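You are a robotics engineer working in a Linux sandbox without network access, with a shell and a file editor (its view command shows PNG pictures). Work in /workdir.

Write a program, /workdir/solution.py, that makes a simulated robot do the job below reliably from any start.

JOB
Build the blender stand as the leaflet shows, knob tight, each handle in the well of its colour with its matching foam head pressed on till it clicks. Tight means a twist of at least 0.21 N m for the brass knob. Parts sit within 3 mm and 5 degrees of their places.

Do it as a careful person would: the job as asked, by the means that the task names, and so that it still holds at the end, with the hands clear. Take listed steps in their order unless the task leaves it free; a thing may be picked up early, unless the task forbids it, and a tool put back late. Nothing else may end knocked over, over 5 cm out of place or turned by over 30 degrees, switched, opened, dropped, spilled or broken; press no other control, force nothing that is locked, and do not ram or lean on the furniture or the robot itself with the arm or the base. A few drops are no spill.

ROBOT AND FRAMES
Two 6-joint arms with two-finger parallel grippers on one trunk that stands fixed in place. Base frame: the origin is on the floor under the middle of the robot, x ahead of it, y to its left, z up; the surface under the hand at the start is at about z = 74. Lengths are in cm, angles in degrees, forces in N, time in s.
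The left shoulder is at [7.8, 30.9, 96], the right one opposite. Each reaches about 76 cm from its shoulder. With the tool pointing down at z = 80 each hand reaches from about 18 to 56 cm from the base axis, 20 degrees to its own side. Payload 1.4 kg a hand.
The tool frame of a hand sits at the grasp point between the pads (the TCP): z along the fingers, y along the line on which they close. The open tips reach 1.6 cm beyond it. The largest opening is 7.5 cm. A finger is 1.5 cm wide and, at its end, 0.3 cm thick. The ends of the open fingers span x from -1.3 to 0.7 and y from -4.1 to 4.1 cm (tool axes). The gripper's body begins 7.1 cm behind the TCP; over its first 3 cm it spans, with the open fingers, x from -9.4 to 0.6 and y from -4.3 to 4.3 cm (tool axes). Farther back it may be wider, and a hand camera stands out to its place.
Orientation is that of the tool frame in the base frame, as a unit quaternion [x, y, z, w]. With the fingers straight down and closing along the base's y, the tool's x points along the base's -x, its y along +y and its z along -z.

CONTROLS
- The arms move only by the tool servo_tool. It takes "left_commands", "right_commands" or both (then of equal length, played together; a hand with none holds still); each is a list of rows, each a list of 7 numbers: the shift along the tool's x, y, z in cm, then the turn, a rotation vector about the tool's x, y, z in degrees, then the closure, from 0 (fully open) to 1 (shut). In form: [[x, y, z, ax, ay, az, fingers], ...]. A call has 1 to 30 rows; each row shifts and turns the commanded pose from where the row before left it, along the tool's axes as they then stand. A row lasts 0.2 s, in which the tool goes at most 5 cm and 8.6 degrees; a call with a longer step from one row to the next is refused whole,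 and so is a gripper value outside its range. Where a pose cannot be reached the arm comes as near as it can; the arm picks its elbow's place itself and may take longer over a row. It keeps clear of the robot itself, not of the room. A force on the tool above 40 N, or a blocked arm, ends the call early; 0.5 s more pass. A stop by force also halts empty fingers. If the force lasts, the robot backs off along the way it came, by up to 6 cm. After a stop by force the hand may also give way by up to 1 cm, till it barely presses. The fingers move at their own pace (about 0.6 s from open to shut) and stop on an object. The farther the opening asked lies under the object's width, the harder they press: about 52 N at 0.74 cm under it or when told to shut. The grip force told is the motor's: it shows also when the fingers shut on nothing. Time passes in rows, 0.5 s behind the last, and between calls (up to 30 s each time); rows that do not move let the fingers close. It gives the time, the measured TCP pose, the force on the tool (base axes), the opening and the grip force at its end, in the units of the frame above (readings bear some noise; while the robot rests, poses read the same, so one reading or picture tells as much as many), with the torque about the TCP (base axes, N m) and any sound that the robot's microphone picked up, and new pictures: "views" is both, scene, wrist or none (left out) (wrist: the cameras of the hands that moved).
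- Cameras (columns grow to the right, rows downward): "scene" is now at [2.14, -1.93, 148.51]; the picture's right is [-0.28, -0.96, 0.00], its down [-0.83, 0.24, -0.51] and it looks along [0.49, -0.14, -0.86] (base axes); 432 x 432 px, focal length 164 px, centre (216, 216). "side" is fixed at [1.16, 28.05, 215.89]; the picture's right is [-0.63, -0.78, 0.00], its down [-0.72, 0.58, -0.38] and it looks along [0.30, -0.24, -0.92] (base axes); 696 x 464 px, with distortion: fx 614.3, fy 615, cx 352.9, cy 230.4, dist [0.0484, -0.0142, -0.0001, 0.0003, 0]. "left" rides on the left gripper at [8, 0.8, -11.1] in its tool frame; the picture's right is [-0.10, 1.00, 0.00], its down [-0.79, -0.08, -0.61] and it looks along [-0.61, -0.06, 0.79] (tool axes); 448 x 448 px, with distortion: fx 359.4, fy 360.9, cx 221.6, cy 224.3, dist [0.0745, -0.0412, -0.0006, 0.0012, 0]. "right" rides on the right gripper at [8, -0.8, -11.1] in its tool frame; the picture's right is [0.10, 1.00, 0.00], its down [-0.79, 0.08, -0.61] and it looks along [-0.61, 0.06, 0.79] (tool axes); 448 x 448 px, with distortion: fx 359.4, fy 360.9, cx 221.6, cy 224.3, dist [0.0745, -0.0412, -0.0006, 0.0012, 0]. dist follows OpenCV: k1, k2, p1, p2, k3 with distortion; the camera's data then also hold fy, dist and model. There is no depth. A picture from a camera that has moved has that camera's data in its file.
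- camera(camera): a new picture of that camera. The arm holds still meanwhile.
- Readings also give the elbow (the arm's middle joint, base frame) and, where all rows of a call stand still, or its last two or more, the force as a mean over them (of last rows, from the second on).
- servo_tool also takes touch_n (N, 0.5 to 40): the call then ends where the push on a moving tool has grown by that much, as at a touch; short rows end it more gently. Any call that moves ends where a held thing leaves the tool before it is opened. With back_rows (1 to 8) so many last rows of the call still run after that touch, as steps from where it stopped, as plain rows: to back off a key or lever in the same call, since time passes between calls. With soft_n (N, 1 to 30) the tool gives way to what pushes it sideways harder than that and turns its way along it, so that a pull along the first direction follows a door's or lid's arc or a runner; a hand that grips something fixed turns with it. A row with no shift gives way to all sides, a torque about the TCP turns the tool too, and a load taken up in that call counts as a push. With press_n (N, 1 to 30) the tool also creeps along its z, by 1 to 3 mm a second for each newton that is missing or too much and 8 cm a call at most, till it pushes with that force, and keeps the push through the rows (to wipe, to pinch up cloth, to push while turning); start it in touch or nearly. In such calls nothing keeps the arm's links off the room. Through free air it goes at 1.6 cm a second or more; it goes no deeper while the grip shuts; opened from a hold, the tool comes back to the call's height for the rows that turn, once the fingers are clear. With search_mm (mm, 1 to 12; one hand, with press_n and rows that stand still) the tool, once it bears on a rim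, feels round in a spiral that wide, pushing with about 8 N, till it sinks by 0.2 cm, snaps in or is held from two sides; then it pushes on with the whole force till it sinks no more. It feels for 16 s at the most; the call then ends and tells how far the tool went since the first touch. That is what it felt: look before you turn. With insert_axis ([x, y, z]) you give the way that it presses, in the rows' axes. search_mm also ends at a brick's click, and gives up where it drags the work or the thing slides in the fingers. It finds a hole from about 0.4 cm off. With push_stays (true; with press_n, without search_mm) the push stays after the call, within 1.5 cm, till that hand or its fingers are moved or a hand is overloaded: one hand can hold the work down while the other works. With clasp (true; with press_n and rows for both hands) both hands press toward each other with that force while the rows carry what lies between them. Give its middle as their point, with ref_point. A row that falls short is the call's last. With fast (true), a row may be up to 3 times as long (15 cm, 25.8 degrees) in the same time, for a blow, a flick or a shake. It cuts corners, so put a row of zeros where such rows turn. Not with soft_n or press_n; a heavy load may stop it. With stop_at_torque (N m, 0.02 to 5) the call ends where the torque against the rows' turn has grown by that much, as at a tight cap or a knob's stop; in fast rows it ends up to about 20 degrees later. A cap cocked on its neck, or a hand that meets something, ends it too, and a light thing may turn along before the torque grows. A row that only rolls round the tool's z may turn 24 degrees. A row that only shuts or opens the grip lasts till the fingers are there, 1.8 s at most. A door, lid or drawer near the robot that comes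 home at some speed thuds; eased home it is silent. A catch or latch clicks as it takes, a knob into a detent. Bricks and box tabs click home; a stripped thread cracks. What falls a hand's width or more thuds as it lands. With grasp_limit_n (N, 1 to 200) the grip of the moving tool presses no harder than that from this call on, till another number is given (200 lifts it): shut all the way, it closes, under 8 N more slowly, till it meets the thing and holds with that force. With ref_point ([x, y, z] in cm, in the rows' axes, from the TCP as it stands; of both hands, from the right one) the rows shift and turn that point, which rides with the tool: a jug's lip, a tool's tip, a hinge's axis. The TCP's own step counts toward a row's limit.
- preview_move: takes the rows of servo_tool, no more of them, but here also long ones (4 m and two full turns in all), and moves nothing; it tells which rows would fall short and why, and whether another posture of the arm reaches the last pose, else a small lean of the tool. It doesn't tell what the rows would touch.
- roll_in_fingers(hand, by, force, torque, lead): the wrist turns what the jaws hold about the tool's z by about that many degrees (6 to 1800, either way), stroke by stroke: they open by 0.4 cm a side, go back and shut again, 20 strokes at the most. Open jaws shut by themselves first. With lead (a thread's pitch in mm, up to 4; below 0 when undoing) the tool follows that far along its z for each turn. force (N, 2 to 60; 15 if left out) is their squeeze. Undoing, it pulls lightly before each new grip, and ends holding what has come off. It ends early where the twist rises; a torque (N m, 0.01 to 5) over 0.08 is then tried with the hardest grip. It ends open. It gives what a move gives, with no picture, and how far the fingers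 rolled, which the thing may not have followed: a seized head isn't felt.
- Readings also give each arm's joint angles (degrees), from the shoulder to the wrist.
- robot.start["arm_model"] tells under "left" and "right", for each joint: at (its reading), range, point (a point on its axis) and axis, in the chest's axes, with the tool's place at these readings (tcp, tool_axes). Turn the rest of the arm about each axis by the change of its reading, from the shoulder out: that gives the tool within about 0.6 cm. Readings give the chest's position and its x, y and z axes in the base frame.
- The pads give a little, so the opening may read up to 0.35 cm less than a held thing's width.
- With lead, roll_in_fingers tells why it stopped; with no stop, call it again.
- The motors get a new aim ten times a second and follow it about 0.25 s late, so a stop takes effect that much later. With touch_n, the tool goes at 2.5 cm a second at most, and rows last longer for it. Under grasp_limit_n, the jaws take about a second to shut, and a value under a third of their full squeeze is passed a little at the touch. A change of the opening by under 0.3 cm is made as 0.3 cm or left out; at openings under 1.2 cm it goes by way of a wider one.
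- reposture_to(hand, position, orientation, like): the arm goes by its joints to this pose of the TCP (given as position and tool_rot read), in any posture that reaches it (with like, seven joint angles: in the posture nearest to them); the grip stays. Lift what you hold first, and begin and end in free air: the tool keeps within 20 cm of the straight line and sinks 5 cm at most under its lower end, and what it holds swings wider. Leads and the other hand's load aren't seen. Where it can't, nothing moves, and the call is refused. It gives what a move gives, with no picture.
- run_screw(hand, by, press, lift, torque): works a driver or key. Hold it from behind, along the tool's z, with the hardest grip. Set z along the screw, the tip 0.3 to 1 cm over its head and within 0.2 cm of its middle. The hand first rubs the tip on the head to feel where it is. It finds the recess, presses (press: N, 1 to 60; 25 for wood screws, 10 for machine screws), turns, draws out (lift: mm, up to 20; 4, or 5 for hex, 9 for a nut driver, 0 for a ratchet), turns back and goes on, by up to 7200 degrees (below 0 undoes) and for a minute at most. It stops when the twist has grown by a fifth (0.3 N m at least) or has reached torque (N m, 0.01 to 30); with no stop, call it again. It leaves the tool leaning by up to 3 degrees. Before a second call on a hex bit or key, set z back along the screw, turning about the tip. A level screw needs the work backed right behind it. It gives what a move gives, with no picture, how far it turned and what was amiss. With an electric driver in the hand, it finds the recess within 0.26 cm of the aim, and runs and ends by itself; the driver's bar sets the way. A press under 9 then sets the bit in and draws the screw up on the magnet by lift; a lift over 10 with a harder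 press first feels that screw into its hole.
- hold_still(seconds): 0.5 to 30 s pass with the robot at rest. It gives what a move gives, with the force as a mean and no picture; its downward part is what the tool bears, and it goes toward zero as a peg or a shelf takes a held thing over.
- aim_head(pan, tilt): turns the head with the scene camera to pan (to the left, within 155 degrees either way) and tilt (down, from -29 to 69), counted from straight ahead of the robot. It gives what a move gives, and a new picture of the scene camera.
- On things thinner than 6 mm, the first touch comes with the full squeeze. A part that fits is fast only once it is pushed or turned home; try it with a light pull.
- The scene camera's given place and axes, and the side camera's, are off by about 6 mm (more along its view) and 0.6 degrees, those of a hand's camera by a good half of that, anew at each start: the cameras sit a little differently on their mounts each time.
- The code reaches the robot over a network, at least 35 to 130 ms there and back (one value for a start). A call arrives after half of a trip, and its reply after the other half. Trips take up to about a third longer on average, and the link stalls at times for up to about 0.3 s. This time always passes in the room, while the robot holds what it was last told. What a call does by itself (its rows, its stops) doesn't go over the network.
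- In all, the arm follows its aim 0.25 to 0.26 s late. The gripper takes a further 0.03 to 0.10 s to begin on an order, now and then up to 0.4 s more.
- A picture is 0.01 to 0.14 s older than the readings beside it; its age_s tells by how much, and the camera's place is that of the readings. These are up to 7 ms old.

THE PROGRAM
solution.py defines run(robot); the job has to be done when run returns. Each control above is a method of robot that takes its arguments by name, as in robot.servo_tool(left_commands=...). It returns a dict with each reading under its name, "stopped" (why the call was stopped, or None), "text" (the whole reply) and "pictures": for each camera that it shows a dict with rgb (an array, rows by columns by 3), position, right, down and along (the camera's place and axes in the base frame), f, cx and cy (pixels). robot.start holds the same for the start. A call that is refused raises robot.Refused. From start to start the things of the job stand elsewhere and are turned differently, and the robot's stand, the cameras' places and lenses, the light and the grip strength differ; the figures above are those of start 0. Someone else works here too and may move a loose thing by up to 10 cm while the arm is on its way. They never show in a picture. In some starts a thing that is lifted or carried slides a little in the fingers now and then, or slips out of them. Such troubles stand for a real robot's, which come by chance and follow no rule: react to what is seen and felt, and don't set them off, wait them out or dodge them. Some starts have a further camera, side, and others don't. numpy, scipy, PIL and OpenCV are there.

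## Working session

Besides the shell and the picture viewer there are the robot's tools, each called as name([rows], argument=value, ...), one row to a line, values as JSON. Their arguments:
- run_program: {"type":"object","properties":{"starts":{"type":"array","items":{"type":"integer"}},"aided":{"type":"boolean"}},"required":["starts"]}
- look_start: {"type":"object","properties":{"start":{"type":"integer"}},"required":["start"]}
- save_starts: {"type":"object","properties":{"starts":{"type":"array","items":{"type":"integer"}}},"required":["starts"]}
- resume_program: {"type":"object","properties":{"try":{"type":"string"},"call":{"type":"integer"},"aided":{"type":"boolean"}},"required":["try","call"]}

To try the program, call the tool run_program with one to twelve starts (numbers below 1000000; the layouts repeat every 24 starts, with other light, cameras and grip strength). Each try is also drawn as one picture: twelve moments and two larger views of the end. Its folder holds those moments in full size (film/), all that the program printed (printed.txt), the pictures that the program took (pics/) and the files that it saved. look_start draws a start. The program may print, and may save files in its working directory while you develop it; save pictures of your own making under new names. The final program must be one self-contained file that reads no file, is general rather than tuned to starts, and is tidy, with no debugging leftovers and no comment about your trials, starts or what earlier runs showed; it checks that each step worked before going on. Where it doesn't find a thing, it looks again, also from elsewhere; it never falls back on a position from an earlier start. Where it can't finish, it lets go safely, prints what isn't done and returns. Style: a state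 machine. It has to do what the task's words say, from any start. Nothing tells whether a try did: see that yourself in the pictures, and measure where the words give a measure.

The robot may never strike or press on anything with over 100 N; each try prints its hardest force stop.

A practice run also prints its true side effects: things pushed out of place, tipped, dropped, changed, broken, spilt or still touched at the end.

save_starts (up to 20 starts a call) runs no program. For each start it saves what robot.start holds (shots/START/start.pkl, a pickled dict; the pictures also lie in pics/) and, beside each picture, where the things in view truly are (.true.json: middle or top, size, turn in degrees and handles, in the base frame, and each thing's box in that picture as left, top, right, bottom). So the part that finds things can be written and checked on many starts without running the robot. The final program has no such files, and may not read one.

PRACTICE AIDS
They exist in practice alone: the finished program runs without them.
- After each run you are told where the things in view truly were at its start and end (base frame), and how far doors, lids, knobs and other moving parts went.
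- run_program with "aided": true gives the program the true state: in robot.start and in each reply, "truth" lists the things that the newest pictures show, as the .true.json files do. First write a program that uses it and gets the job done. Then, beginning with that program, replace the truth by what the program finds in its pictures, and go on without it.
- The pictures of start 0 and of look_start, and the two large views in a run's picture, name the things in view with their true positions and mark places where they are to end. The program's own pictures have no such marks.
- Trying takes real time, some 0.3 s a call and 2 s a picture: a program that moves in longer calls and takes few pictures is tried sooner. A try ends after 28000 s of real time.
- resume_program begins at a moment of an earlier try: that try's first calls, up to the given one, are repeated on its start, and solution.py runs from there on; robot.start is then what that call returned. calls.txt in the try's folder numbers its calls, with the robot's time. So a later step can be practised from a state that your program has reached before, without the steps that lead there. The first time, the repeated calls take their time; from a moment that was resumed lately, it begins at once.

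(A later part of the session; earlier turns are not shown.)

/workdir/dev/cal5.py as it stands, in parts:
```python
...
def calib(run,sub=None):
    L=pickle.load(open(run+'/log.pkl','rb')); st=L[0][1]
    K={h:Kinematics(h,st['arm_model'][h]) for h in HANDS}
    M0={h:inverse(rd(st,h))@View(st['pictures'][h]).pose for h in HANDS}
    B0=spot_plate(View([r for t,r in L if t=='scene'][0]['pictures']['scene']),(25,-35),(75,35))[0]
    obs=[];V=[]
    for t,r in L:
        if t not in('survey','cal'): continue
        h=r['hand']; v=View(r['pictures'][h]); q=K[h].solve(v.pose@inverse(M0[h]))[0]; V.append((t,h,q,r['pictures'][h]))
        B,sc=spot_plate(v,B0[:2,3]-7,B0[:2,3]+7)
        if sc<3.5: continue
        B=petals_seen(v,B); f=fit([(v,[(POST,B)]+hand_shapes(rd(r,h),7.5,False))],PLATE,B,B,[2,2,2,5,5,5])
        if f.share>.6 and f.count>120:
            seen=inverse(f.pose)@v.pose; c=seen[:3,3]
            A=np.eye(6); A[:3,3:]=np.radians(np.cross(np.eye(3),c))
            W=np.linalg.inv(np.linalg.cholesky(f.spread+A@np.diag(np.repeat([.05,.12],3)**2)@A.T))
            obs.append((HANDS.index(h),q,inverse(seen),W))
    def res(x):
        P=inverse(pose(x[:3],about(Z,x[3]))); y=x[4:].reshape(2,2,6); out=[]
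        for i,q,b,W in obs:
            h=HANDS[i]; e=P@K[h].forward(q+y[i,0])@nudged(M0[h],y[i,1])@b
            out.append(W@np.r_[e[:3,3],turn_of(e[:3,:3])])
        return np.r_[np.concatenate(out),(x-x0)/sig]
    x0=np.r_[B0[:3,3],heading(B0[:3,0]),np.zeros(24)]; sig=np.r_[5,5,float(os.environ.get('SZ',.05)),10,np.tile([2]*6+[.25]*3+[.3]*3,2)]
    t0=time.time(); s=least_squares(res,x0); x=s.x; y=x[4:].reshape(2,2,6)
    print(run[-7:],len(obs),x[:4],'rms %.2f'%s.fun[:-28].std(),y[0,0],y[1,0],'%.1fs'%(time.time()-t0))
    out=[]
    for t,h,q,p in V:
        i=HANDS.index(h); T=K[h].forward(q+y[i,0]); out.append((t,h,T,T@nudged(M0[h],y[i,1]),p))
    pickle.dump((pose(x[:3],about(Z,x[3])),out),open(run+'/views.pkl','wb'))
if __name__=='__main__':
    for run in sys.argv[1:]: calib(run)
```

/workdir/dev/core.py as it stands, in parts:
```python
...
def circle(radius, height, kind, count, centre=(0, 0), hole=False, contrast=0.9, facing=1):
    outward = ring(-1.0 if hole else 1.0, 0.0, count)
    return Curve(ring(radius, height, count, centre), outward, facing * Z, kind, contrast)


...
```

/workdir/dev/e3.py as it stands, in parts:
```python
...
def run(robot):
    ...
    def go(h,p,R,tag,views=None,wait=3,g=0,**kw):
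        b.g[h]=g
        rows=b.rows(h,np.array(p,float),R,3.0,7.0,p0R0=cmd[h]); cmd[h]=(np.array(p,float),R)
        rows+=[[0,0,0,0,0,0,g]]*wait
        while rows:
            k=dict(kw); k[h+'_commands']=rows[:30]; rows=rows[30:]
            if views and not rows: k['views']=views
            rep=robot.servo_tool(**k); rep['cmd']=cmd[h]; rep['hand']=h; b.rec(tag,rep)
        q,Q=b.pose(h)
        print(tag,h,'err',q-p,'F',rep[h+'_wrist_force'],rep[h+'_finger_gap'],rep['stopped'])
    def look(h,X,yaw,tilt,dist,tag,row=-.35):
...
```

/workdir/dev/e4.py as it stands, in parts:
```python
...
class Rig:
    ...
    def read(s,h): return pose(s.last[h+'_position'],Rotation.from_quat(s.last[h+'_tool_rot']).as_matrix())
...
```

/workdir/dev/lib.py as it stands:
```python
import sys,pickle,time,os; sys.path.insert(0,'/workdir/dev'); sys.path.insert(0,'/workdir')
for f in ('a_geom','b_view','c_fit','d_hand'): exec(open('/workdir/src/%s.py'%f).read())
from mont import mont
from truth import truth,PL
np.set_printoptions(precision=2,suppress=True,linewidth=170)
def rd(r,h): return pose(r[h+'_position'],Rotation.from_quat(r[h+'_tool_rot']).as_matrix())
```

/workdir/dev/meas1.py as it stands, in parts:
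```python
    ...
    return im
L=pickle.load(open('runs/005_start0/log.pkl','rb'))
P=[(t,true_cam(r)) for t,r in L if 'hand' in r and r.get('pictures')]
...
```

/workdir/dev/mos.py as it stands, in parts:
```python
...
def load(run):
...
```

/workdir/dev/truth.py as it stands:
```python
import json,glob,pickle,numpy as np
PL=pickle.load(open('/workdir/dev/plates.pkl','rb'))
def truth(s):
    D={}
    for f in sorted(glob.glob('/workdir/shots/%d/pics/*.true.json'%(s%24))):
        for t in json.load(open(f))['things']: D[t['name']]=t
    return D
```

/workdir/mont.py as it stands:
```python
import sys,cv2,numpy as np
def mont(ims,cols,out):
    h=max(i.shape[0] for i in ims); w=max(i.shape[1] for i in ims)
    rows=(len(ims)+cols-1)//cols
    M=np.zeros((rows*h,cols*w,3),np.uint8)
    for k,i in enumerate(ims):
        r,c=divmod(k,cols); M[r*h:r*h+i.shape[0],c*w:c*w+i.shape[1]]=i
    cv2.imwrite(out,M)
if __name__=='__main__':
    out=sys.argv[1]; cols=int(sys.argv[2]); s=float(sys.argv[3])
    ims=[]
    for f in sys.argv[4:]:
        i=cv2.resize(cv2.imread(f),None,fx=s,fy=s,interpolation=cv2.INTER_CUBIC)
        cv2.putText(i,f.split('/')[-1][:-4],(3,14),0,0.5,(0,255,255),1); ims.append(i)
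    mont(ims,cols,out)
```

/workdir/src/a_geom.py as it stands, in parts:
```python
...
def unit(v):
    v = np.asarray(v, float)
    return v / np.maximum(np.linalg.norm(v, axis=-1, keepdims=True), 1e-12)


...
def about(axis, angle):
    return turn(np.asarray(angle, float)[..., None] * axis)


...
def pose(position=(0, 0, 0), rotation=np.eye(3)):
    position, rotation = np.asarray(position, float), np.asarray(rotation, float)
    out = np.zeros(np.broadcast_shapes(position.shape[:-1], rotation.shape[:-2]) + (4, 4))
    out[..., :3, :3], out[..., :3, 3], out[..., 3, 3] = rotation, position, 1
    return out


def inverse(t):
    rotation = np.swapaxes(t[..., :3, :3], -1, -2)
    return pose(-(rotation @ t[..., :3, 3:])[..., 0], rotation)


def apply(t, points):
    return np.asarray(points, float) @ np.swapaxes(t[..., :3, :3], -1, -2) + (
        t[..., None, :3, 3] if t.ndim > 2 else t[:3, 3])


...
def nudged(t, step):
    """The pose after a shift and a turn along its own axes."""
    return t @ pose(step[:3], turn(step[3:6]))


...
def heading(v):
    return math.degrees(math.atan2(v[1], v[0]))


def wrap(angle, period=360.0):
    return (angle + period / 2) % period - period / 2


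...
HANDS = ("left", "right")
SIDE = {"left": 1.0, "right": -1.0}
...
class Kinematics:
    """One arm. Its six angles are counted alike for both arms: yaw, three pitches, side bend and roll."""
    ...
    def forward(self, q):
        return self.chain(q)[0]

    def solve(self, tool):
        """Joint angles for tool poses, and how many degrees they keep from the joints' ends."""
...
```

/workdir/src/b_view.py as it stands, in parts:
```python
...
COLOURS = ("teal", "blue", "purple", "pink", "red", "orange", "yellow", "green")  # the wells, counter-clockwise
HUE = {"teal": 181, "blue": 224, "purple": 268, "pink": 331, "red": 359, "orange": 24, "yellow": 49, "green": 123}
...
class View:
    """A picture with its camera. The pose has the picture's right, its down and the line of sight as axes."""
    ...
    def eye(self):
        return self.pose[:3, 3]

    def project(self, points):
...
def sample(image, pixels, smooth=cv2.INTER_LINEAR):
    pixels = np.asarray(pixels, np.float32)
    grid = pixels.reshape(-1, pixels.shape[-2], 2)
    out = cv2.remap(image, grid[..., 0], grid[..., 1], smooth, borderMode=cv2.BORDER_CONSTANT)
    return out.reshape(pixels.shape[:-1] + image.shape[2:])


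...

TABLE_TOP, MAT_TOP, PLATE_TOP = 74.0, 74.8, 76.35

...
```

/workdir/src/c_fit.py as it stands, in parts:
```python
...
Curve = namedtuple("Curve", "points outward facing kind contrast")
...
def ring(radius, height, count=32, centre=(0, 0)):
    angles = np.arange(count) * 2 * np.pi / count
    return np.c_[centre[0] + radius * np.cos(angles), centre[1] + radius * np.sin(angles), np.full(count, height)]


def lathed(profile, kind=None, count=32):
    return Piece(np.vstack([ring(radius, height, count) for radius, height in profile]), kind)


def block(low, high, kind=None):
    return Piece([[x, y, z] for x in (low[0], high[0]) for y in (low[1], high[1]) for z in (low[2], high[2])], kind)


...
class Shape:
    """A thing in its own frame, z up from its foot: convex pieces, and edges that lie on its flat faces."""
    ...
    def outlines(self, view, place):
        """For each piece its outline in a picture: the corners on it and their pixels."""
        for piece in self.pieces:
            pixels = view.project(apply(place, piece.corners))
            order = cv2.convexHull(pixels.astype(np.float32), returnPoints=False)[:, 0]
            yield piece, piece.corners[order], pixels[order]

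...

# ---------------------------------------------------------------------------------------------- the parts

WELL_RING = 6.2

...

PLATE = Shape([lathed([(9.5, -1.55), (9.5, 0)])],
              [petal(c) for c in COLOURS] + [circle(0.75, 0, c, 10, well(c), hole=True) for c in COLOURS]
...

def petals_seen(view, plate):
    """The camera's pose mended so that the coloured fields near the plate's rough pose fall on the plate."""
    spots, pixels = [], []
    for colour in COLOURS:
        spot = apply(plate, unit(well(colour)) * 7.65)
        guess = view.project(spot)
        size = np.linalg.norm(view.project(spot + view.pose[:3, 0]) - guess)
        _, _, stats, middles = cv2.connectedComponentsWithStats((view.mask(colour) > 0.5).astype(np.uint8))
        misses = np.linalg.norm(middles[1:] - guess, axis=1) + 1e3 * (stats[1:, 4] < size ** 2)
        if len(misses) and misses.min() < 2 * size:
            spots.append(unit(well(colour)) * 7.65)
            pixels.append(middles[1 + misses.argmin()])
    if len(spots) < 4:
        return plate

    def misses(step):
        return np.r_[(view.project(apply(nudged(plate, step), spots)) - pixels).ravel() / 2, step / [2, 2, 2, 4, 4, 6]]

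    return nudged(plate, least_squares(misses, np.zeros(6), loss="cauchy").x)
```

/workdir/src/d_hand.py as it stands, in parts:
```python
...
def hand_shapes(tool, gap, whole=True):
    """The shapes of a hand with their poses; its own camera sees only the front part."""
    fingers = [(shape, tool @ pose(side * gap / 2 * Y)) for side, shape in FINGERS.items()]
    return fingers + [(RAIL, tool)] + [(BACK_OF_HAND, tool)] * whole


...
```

View /workdir/v/a.png

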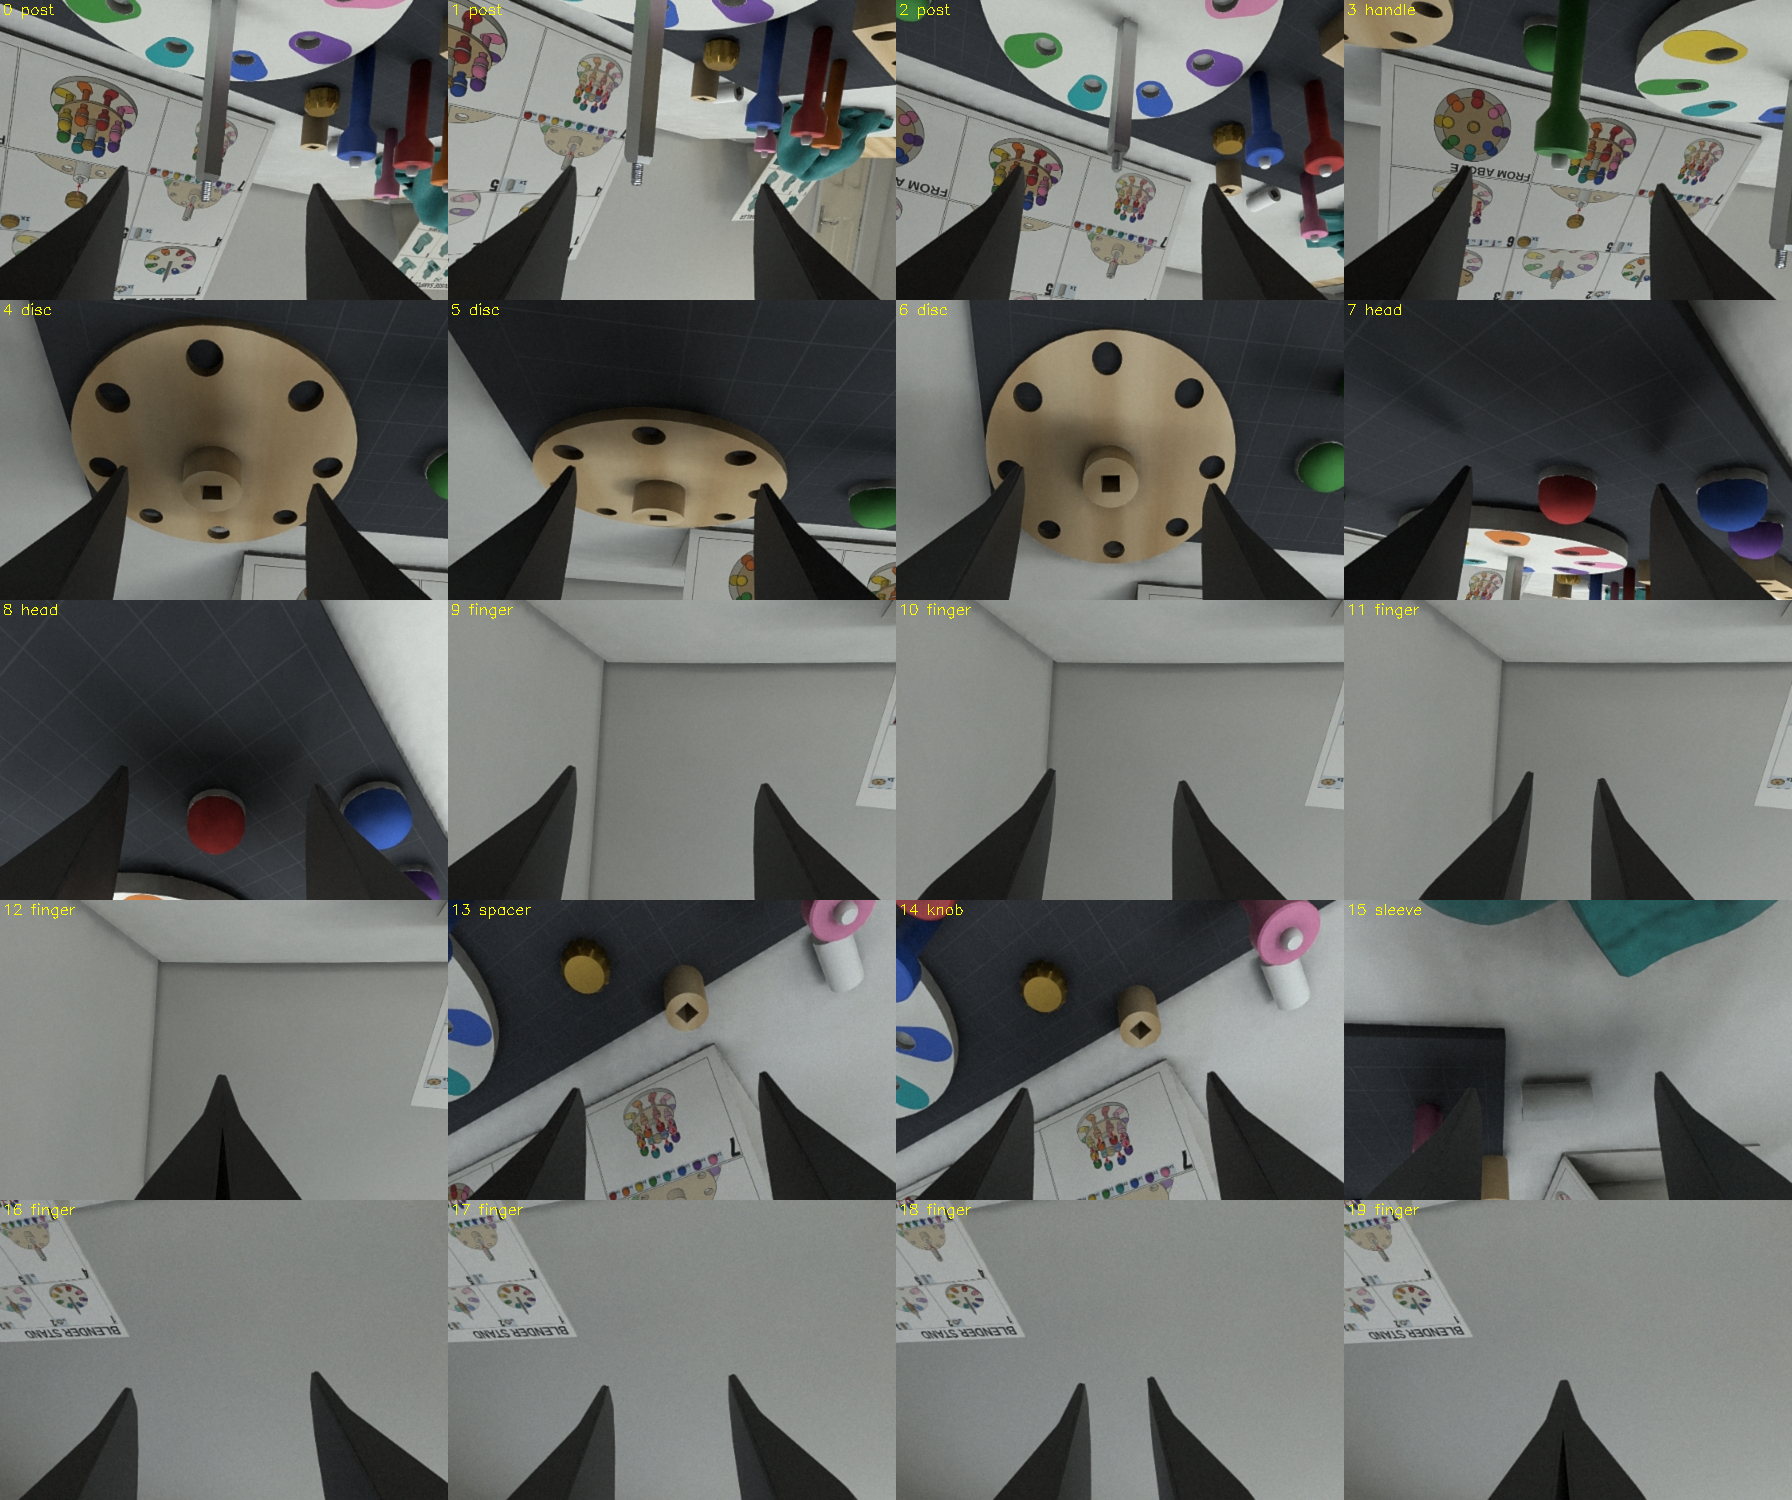

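```bash
cd /workdir; sed -i "s|    pickle.dump((pose(x\[:3\]|    pickle.dump((y,M0),open(run+'/cal.pkl','wb'))\n&|" dev/cal5.py; python3 dev/cal5.py runs/008_start0
cat > dev/meas2.py <<'E'
from lib import *
y,M0=pickle.load(open('runs/008_start0/cal.pkl','rb'))
L=pickle.load(open('runs/005_start0/log.pkl','rb')); K={h:Kinematics(h,L[0][1]['arm_model'][h]) for h in HANDS}
P=[]
for t,r in L:
    if 'hand' in r and r.get('pictures'):
        h=r['hand'];i=HANDS.index(h);v=View(r['pictures'][h]); q=K[h].solve(v.pose@inverse(M0[h]))[0]
        v.tool=K[h].forward(q+y[i,0]); v.pose=v.tool@nudged(M0[h],y[i,1]); v.gap=r[h+'_finger_gap']; P.append(v)
def gam(im): return (255*(np.clip(im,0,255)/255.)**.7).astype(np.uint8)[...,::-1].copy()
def elev(c,xy,z0,z1,half,res=.01,grid=.5):
    d=unit(np.array(xy)-c.eye[:2]); u=np.array([d[1],-d[0]])
    Zz,U=np.meshgrid(np.arange(z1,z0,-res),np.arange(-half,half,res),indexing='ij')
    im=gam(sample(c.rgb,c.project(np.stack([xy[0]+U*u[0],xy[1]+U*u[1],Zz],-1)),cv2.INTER_CUBIC))
    for z in np.arange(np.ceil(z0),z1,grid):
        yy=int((z1-z)/res); cv2.putText(im,'%.1f'%z,(2,yy+4),0,.35,(0,255,255),1)
        for uu in np.arange(-np.floor(half),half,grid): cv2.circle(im,(int((uu+half)/res),yy),1,(0,0,255),-1)
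    return im
def top(c,xy,z,half,res=.01):
    Xx,Yy=np.meshgrid(np.arange(half,-half,-res),np.arange(half,-half,-res),indexing='ij')
    im=gam(sample(c.rgb,c.project(np.stack([xy[0]+Xx,xy[1]+Yy,0*Xx+z],-1)),cv2.INTER_CUBIC))
    for a in np.arange(-np.floor(half),half,.5):
        for b in np.arange(-np.floor(half),half,.5): cv2.circle(im,(int((a+half)/res),int((b+half)/res)),1,(0,0,255),-1)
    return im
if __name__=='__main__':
  ims=[elev(P[7],(33.3,-14.6),73.8,78.2,2.2),elev(P[5],(53.8,-33),74.2,78.6,2.2),elev(P[1],(53,8.3),73.8,78.2,2.2),top(P[13],(53,8.3),76.8,2.2),
   top(P[13],(58,12.8),78.2,2.2),top(P[6],(53.8,-33),77.2,2.2),top(P[6],(53.8-6.15,-33-.75),75.6,2.2),elev(P[5],(53.8-7.4,-33-1),73.2,77.6,2.2)]
  mont(ims,4,'v/a.png'); print([(i,P[i].eye) for i in (1,5,6,7,13)])
E
python3 dev/meas2.py
```

```text
_start0 16 [46.14 -6.69 76.35  0.38] rms 0.87 [-0.19  0.11  0.56 -0.3  -1.46  1.39] [ 0.76  0.19  0.41 -0.97  0.94 -0.37] 0.8s
[(1, array([ 32.65, -18.89,  86.77])), (5, array([ 33.06, -33.46,  84.04])), (6, array([ 44.25, -33.58,  95.46])), (7, array([ 22.04, -26.85,  81.55])), (13, array([45.32, 17.97, 98.7 ]))]
```

View /workdir/v/a.png

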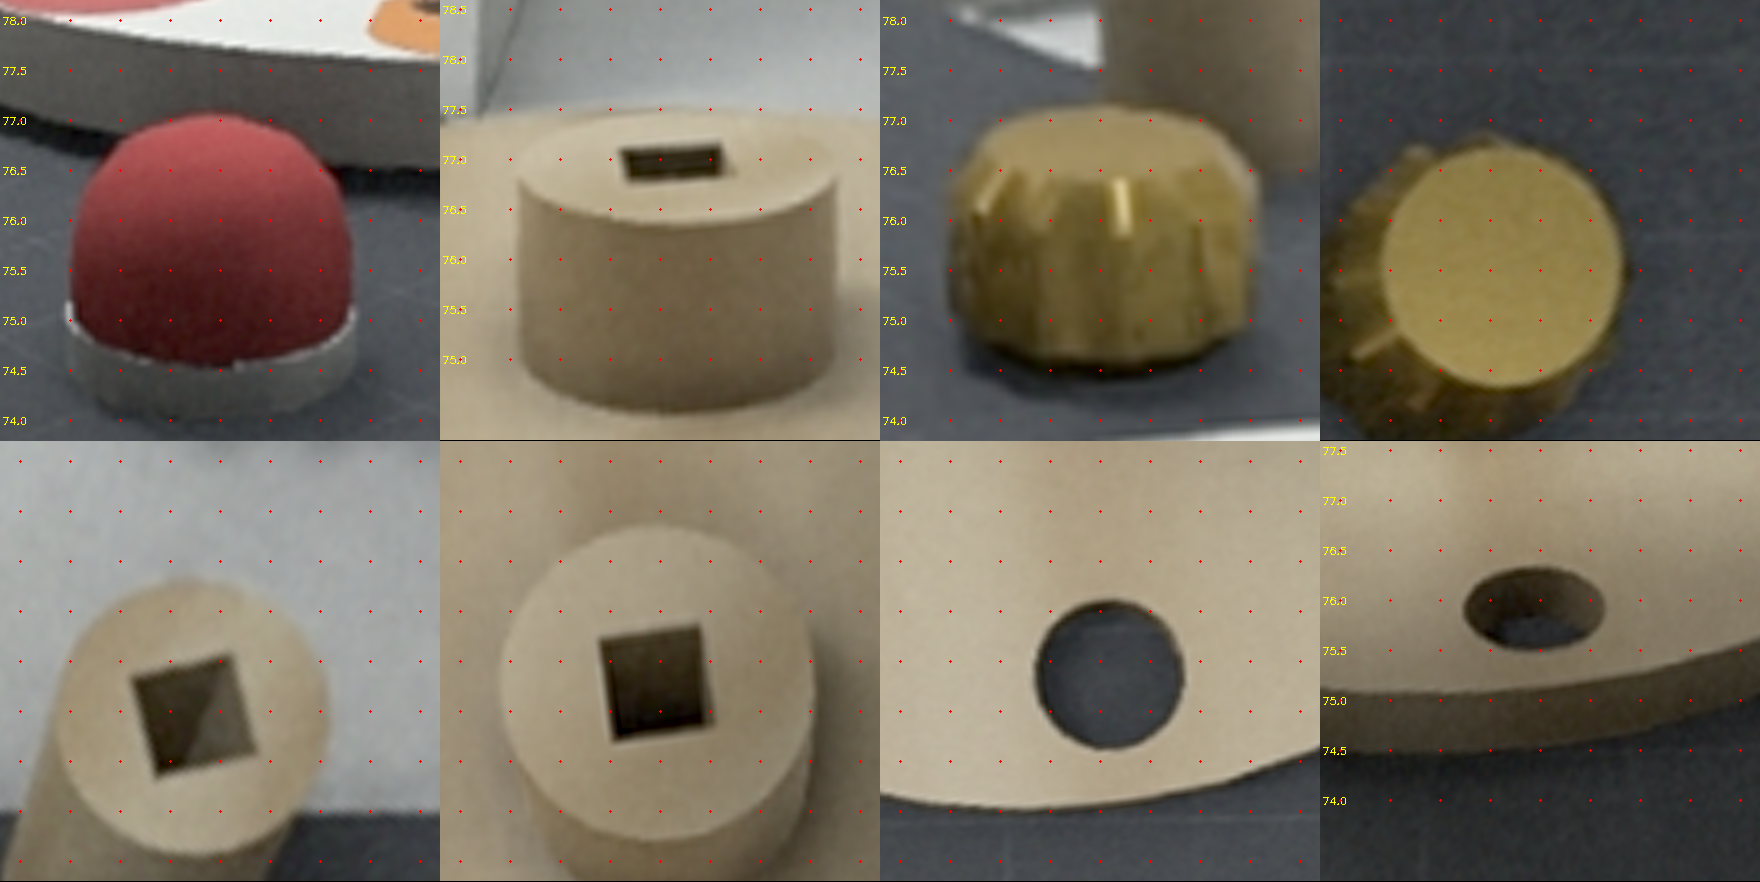

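```bash
cd /workdir
sed -i 's/PLATE_TOP = 74.0, 74.8, 76.35/PLATE_TOP = 74.0, 74.8, 76.6/' src/b_view.py; sed -i 's/(9.5, -1.55)/(9.5, -1.8)/' src/c_fit.py
SZ=1 python3 dev/cal5.py runs/008_start{0,1,2,3,4,8} &  sleep 25; python3 dev/cal5.py runs/008_start1[0-9] >/dev/null; wait; python3 dev/cal5.py runs/008_start{0,1,2,3,4,8} > /dev/null
cat > dev/t.py <<'E'
from mos import *
def tp(s,B):
    b=PL[s][:2,3]; return b
for s in (0,1,4,8,10,12,16,17):
    B,V=load('runs/008_start%d'%s)
    for h in HANDS:
        W=[];Mt=[];Tb=[]
        for v in V:
            if v.hand!=h: continue
            for out,pts in ((W,ring(3.5,0,24)),(Mt,ring(11,-1.8,24)),(Tb,np.c_[np.linspace(-15,10,12),np.full(12,SIDE[h]*37),np.full(12,-2.6)])):
                px=v.project(apply(B,pts)); ok=sample(v.free.astype(np.float32),px)>.99
                if ok.sum()>8: out.append(np.median(sample(v.rgb,px)[ok],0))
        print(s,h,'white',np.median(W,0),np.array(W)[:,1].astype(int),'mat',np.median(Mt,0),'table',np.median(Tb,0))
E
python3 dev/t.py 2>/dev/null
```

```text
_start0 16 [46.12 -6.68 76.48  0.39] rms 0.87 [-0.19  0.07  0.47 -0.17 -1.46  1.39] [ 0.78  0.17  0.26 -0.8   0.94 -0.36] 0.7s
_start1 16 [55.67 -6.4  76.66  0.53] rms 0.86 [-0.74  0.38 -0.3   1.69 -3.95 -0.47] [ 0.68  0.06  0.36 -0.23 -0.14 -1.2 ] 0.7s
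_start2 16 [51.66 -1.44 76.61  0.77] rms 1.00 [-0.24  0.11  0.52 -1.6  -1.87  3.4 ] [ 1.69  0.09 -0.25 -2.69  2.04 -3.18] 0.7s
_start3 15 [51.36 -7.09 76.8  -0.23] rms 0.95 [-0.07  0.42  0.26 -1.12 -0.36 -1.84] [-0.32  0.02  0.12 -0.47  0.05  2.38] 0.7s
_start4 16 [45.29 -8.67 76.62 -2.57] rms 1.11 [-3.13  0.41 -0.22 -2.12 -2.22 -1.11] [-1.81  0.17  0.53  3.55  1.37 -2.03] 1.0s
_start8 16 [60.72 -2.49 76.71 -0.43] rms 0.88 [ 0.13  0.48 -0.15  0.11  2.17  3.63] [ 0.14  0.14  0.52  0.51  1.44 -1.08] 0.8s
0 left white [161.12 166.46 163.94] [141 170 164 176 166 165 141 169] mat [41.71 46.53 51.88] table nan
0 right white [187.56 192.57 186.87] [203 200 173 170 188 214 196 178] mat [48.03 51.47 55.07] table [162.22 165.16 162.33]
1 left white [193.53 185.47 172.46] [181 193 204 178 189 205 177 179] mat [55.88 55.93 54.87] table [185.66 179.55 170.78]
1 right white [202.3  197.08 184.59] [202 189 182 195 198 202 206 173] mat [51.21 52.06 53.91] table [165.02 161.48 152.03]
4 left white [176.73 170.38 155.23] [172 151 175 181 182 170 164 157 170] mat [51.4  51.32 50.2 ] table [187.79 181.68 170.03]
4 right white [200.19 187.63 173.  ] [182 202 161 182 205 192 194 167] mat [53.04 51.09 50.74] table [176.5  164.34 151.77]
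8 left white [177.81 169.45 157.81] [180 164 169 159 174 169 170 159 160] mat [44.4  43.82 45.1 ] table [179.49 173.12 164.83]
8 right white [190.48 178.01 161.47] [163 178 181 165 170 178 159 180 185] mat [48.42 46.49 45.68] table [148.9  139.38 126.18]
10 left white [156.39 157.08 146.73] [142 166 147 158 186 167 155 142] mat [41.31 43.45 44.34] table [160.1 161.3 153.3]
10 right white [158.71 161.07 151.75] [171 156 162 162 165 161 154 154 156] mat [40.05 42.73 44.21] table [145.9  147.96 140.33]
12 left white [183.24 174.98 161.16] [149 180 167 180 179 181 165 170] mat [48.22 47.55 47.99] table [171.64 166.76 156.19]
12 right white [213.   207.99 193.23] [219 194 204 207 219 208 229 188] mat [55.6  56.41 56.53] table [177.74 173.44 161.31]
16 left white [216.82 210.91 202.95] [194 203 208 217 227 213 202 223] mat [56.22 58.07 60.9 ] table [228.79 225.68 222.01]
16 right white [211.85 206.55 197.95] [212 205 189 206 196 226 220 206 220] mat [59.61 60.24 62.18] table [190.43 184.78 178.4 ]
17 left white [208.2  205.62 200.41] [206 199 239 196 224 236 205 194 195] mat [59.92 61.55 65.92] table nan
17 right white [221.23 218.39 212.18] [236 223 189 185 219 216 248 198] mat [59.95 62.43 65.85] table [175.61 157.51 123.51]
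```

```bash
cd /workdir; cat > src/e_parts.py <<'E'


# ---------------------------------------------------------------------------------------------- the parts

WELL_RING = 6.2


def well(colour):
    return about(Z, 45 * COLOURS.index(colour)) @ X * WELL_RING


def petal(colour):
    """The edge of a well's coloured field, where it is clear of the plate's rim."""
    edge = math.degrees(math.asin(0.3 / 1.74))
    inner, outer = np.linspace(90 + edge, 270 - edge, 8), np.array([-90 - edge, -78, -56, 56, 78, 90 + edge])
    outward = about(Z, np.r_[inner, outer, 90 + edge, -90 - edge]) @ X
    points = (np.r_[[WELL_RING] * 8, [7.94] * 6, 7.07, 7.07][:, None] * X
              + np.r_[[1.2] * 8, [1.5] * 6, 1.35, 1.35][:, None] * outward)
    spin = about(Z, heading(well(colour)))
    return Curve(points @ spin.T, outward @ spin.T, Z, colour, 0.9)


def bore(height, facing):
    """The mouth of a square bore."""
    outward = np.repeat(ring(-1.0, 0.0, 4), 6, 0)
    along = np.tile(np.linspace(-0.38, 0.38, 6), 4)[:, None] * np.cross(Z, outward)
    return Curve(height * Z - 0.52 * outward + along, outward, facing * Z, "bright", 0.9)


def handle_shape(colour):
    return Shape([lathed([(0.55, 0), (0.65, 0.15), (0.65, 5.5)], colour),
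                  lathed([(0.65, 5.5), (1.25, 6.3), (1.25, 7.7)], colour),
                  lathed([(0.38, 7.7), (0.38, 8.5)], None, 12)])


def head_shape(colour):
    dome = [(1.4, 0.5), (1.4, 0.95), (1.31, 1.35), (1.1, 1.73), (0.78, 2.04), (0.38, 2.24), (0.01, 2.3)]
    return Shape([lathed(dome, colour, 24), lathed([(1.44, 0), (1.44, 0.5)])])


PLATE = Shape([lathed([(9.5, -1.8), (9.5, 0)])],
              [petal(c) for c in COLOURS] + [circle(0.75, 0, c, 10, well(c), hole=True) for c in COLOURS]
              + [circle(9.5, 0, "bright", 80)])
POST = Shape([block((-0.5, -0.5, 0), (0.5, 0.5, 9.85)), lathed([(0.25, 9.85), (0.25, 10.95)], count=12)])
SPACER = Shape([lathed([(1.4, 0), (1.4, 3.4)], "wood")], [bore(3.4, 1), bore(0, -1)])
SLEEVE = Shape([lathed([(1.1, 0), (1.1, 4.0)], "white")], [bore(4.0, 1), bore(0, -1)])
KNOB = Shape([lathed([(1.3, 0), (1.48, 0.25), (1.48, 1.55), (1.2, 2.0)], "brass")])
DISC = Shape([lathed([(7.5, 0), (7.5, 0.6)], "wood", 72), lathed([(1.6, 0.6), (1.6, 2.4)], "wood")],
             [bore(2.4, 1)] + [circle(0.75, 0.6, "bright", 14, well(c), hole=True) for c in COLOURS])
E
python3 - <<'E'
s=open('/workdir/src/c_fit.py').read()
i=s.index('\n\n# ---------------------------------------------------------------------------------------------- the parts')
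open('/workdir/src/petals.py','w').write('\n\n'+s[s.index('def petals_seen'):])
open('/workdir/src/c_fit.py','w').write(s[:i])
E
cat src/petals.py >> src/e_parts.py; rm src/petals.py; sed -i "s/'d_hand')/'d_hand','e_parts')/" dev/lib.py
cat > dev/mos.py <<'E'
from lib import *
def load(run):
    B,out=pickle.load(open(run+'/views.pkl','rb')); V=[]
    def mk(t,h,T,C,p,gain):
        v=View(p,gain); v.pose=C; v.hand=h; v.tool=T; v.tag=t
        m=np.ones(v.rgb.shape[:2],np.uint8)
        for sh,pl in hand_shapes(T,7.5,False):
            for _,_,px in sh.outlines(v,pl): cv2.fillConvexPoly(m,np.rint(px).astype(np.int32),0)
        v.free=cv2.erode(m,np.ones((9,9),np.uint8)); return v
    W={h:[] for h in HANDS}
    for o in out:
        v=mk(*o,(1,1,1)); px=v.project(apply(B,ring(3.5,0,24))); ok=sample(v.free.astype(np.float32),px)>.99
        if ok.sum()>8: W[v.hand].append(np.median(sample(v.rgb,px)[ok],0))
    return B,[mk(*o,200/np.median(W[o[1]],0)) for o in out]
def true_parts(s,B):
    b=PL[s%24][:2,3]; Bt=pose([round((b[0]-46)/5)*5+46,round((b[1]+2)/5)*5-2,76.6]); E=B@inverse(Bt); out={}
    for n,t in truth(s).items():
        w=n.split(); name=(w[0]+' '+w[2]) if len(w)==3 else w[1]
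        out[name]=(E@pose(t['centre'],about(Z,t['yaw'])),t['tilt'],t['size'][2])
    return out
E
cat > dev/t.py <<'E'
from mos import *
S={}
for s in (0,1,2,3,4,8,10,11,12,14,16,17):
    B,V=load('runs/008_start%d'%s)
    for n,(P,tilt,H) in true_parts(s,B).items():
        if tilt>3: continue
        sh={'spacer':SPACER,'disc':DISC,'sleeve':SLEEVE,'knob':KNOB}.get(n) or (handle_shape if 'handle' in n else head_shape)(n.split()[0])
        for v in V:
            m=np.zeros((448,448),np.uint8)
            for pc,_,px in sh.outlines(v,P@pose(-H/2*Z)): cv2.fillConvexPoly(m,np.rint(px).astype(np.int32),int(pc.kind is not None))
            m=cv2.erode(m,np.ones((7,7),np.uint8))&v.free
            if m.sum()>30:
                i=np.flatnonzero(m)[::max(1,m.sum()//60)]
                S.setdefault(n,[]).append(np.c_[v.hue.ravel()[i],v.saturation.ravel()[i],v.value.ravel()[i]])
for n in sorted(S):
    a=np.vstack(S[n]); c=HUE.get(n.split()[0],35); a[:,0]=wrap(a[:,0]-c)+c
    print('%14s'%n,*[np.percentile(a[:,k]*(100 if k==1 else 1),[3,10,50,90,97]).round().astype(int) for k in range(3)])
E
python3 dev/t.py
```

```text
   blue handle [221 222 224 230 384] [26 46 66 78 83] [ 25  37  70 169 182]
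          disc [32 34 36 37 38] [23 26 32 38 47] [ 51  93 170 191 200]
  green handle [101 110 117 122 125] [33 43 56 69 74] [ 21  29  52 119 137]
    green head [120 120 121 121 122] [48 48 48 49 49] [134 138 141 145 146]
          knob [-89  38  41  43  47] [18 56 66 80 86] [ 31  43  98 158 185]
 orange handle [ 7 21 24 26 29] [40 58 79 89 92] [ 37  50  83 180 205]
   orange head [24 24 24 25 25] [77 77 78 79 79] [156 157 159 161 161]
   pink handle [326 328 338 346 351] [31 35 44 48 53] [ 33  46  86 184 208]
 purple handle [263 266 272 284 293] [31 42 53 66 71] [ 19  28  54 135 158]
    red handle [266 356 361 365 369] [18 39 64 81 87] [ 27  37  71 160 177]
      red head [227 359 360 360 360] [60 64 66 68 69] [127 139 152 168 170]
        sleeve [-141 -136   24   90  206] [ 1  1  3  6 11] [ 50  63  89 178 223]
        spacer [-88  30  35  38  39] [20 23 35 45 59] [ 43  52  79 190 207]
   teal handle [169 176 181 185 187] [29 48 68 84 88] [ 21  27  50 141 163]
 yellow handle [42 45 47 50 50] [57 65 80 89 92] [ 30  39  82 192 214]
   yellow head [50 50 50 50 50] [70 71 71 72 72] [209 213 215 219 220]
```

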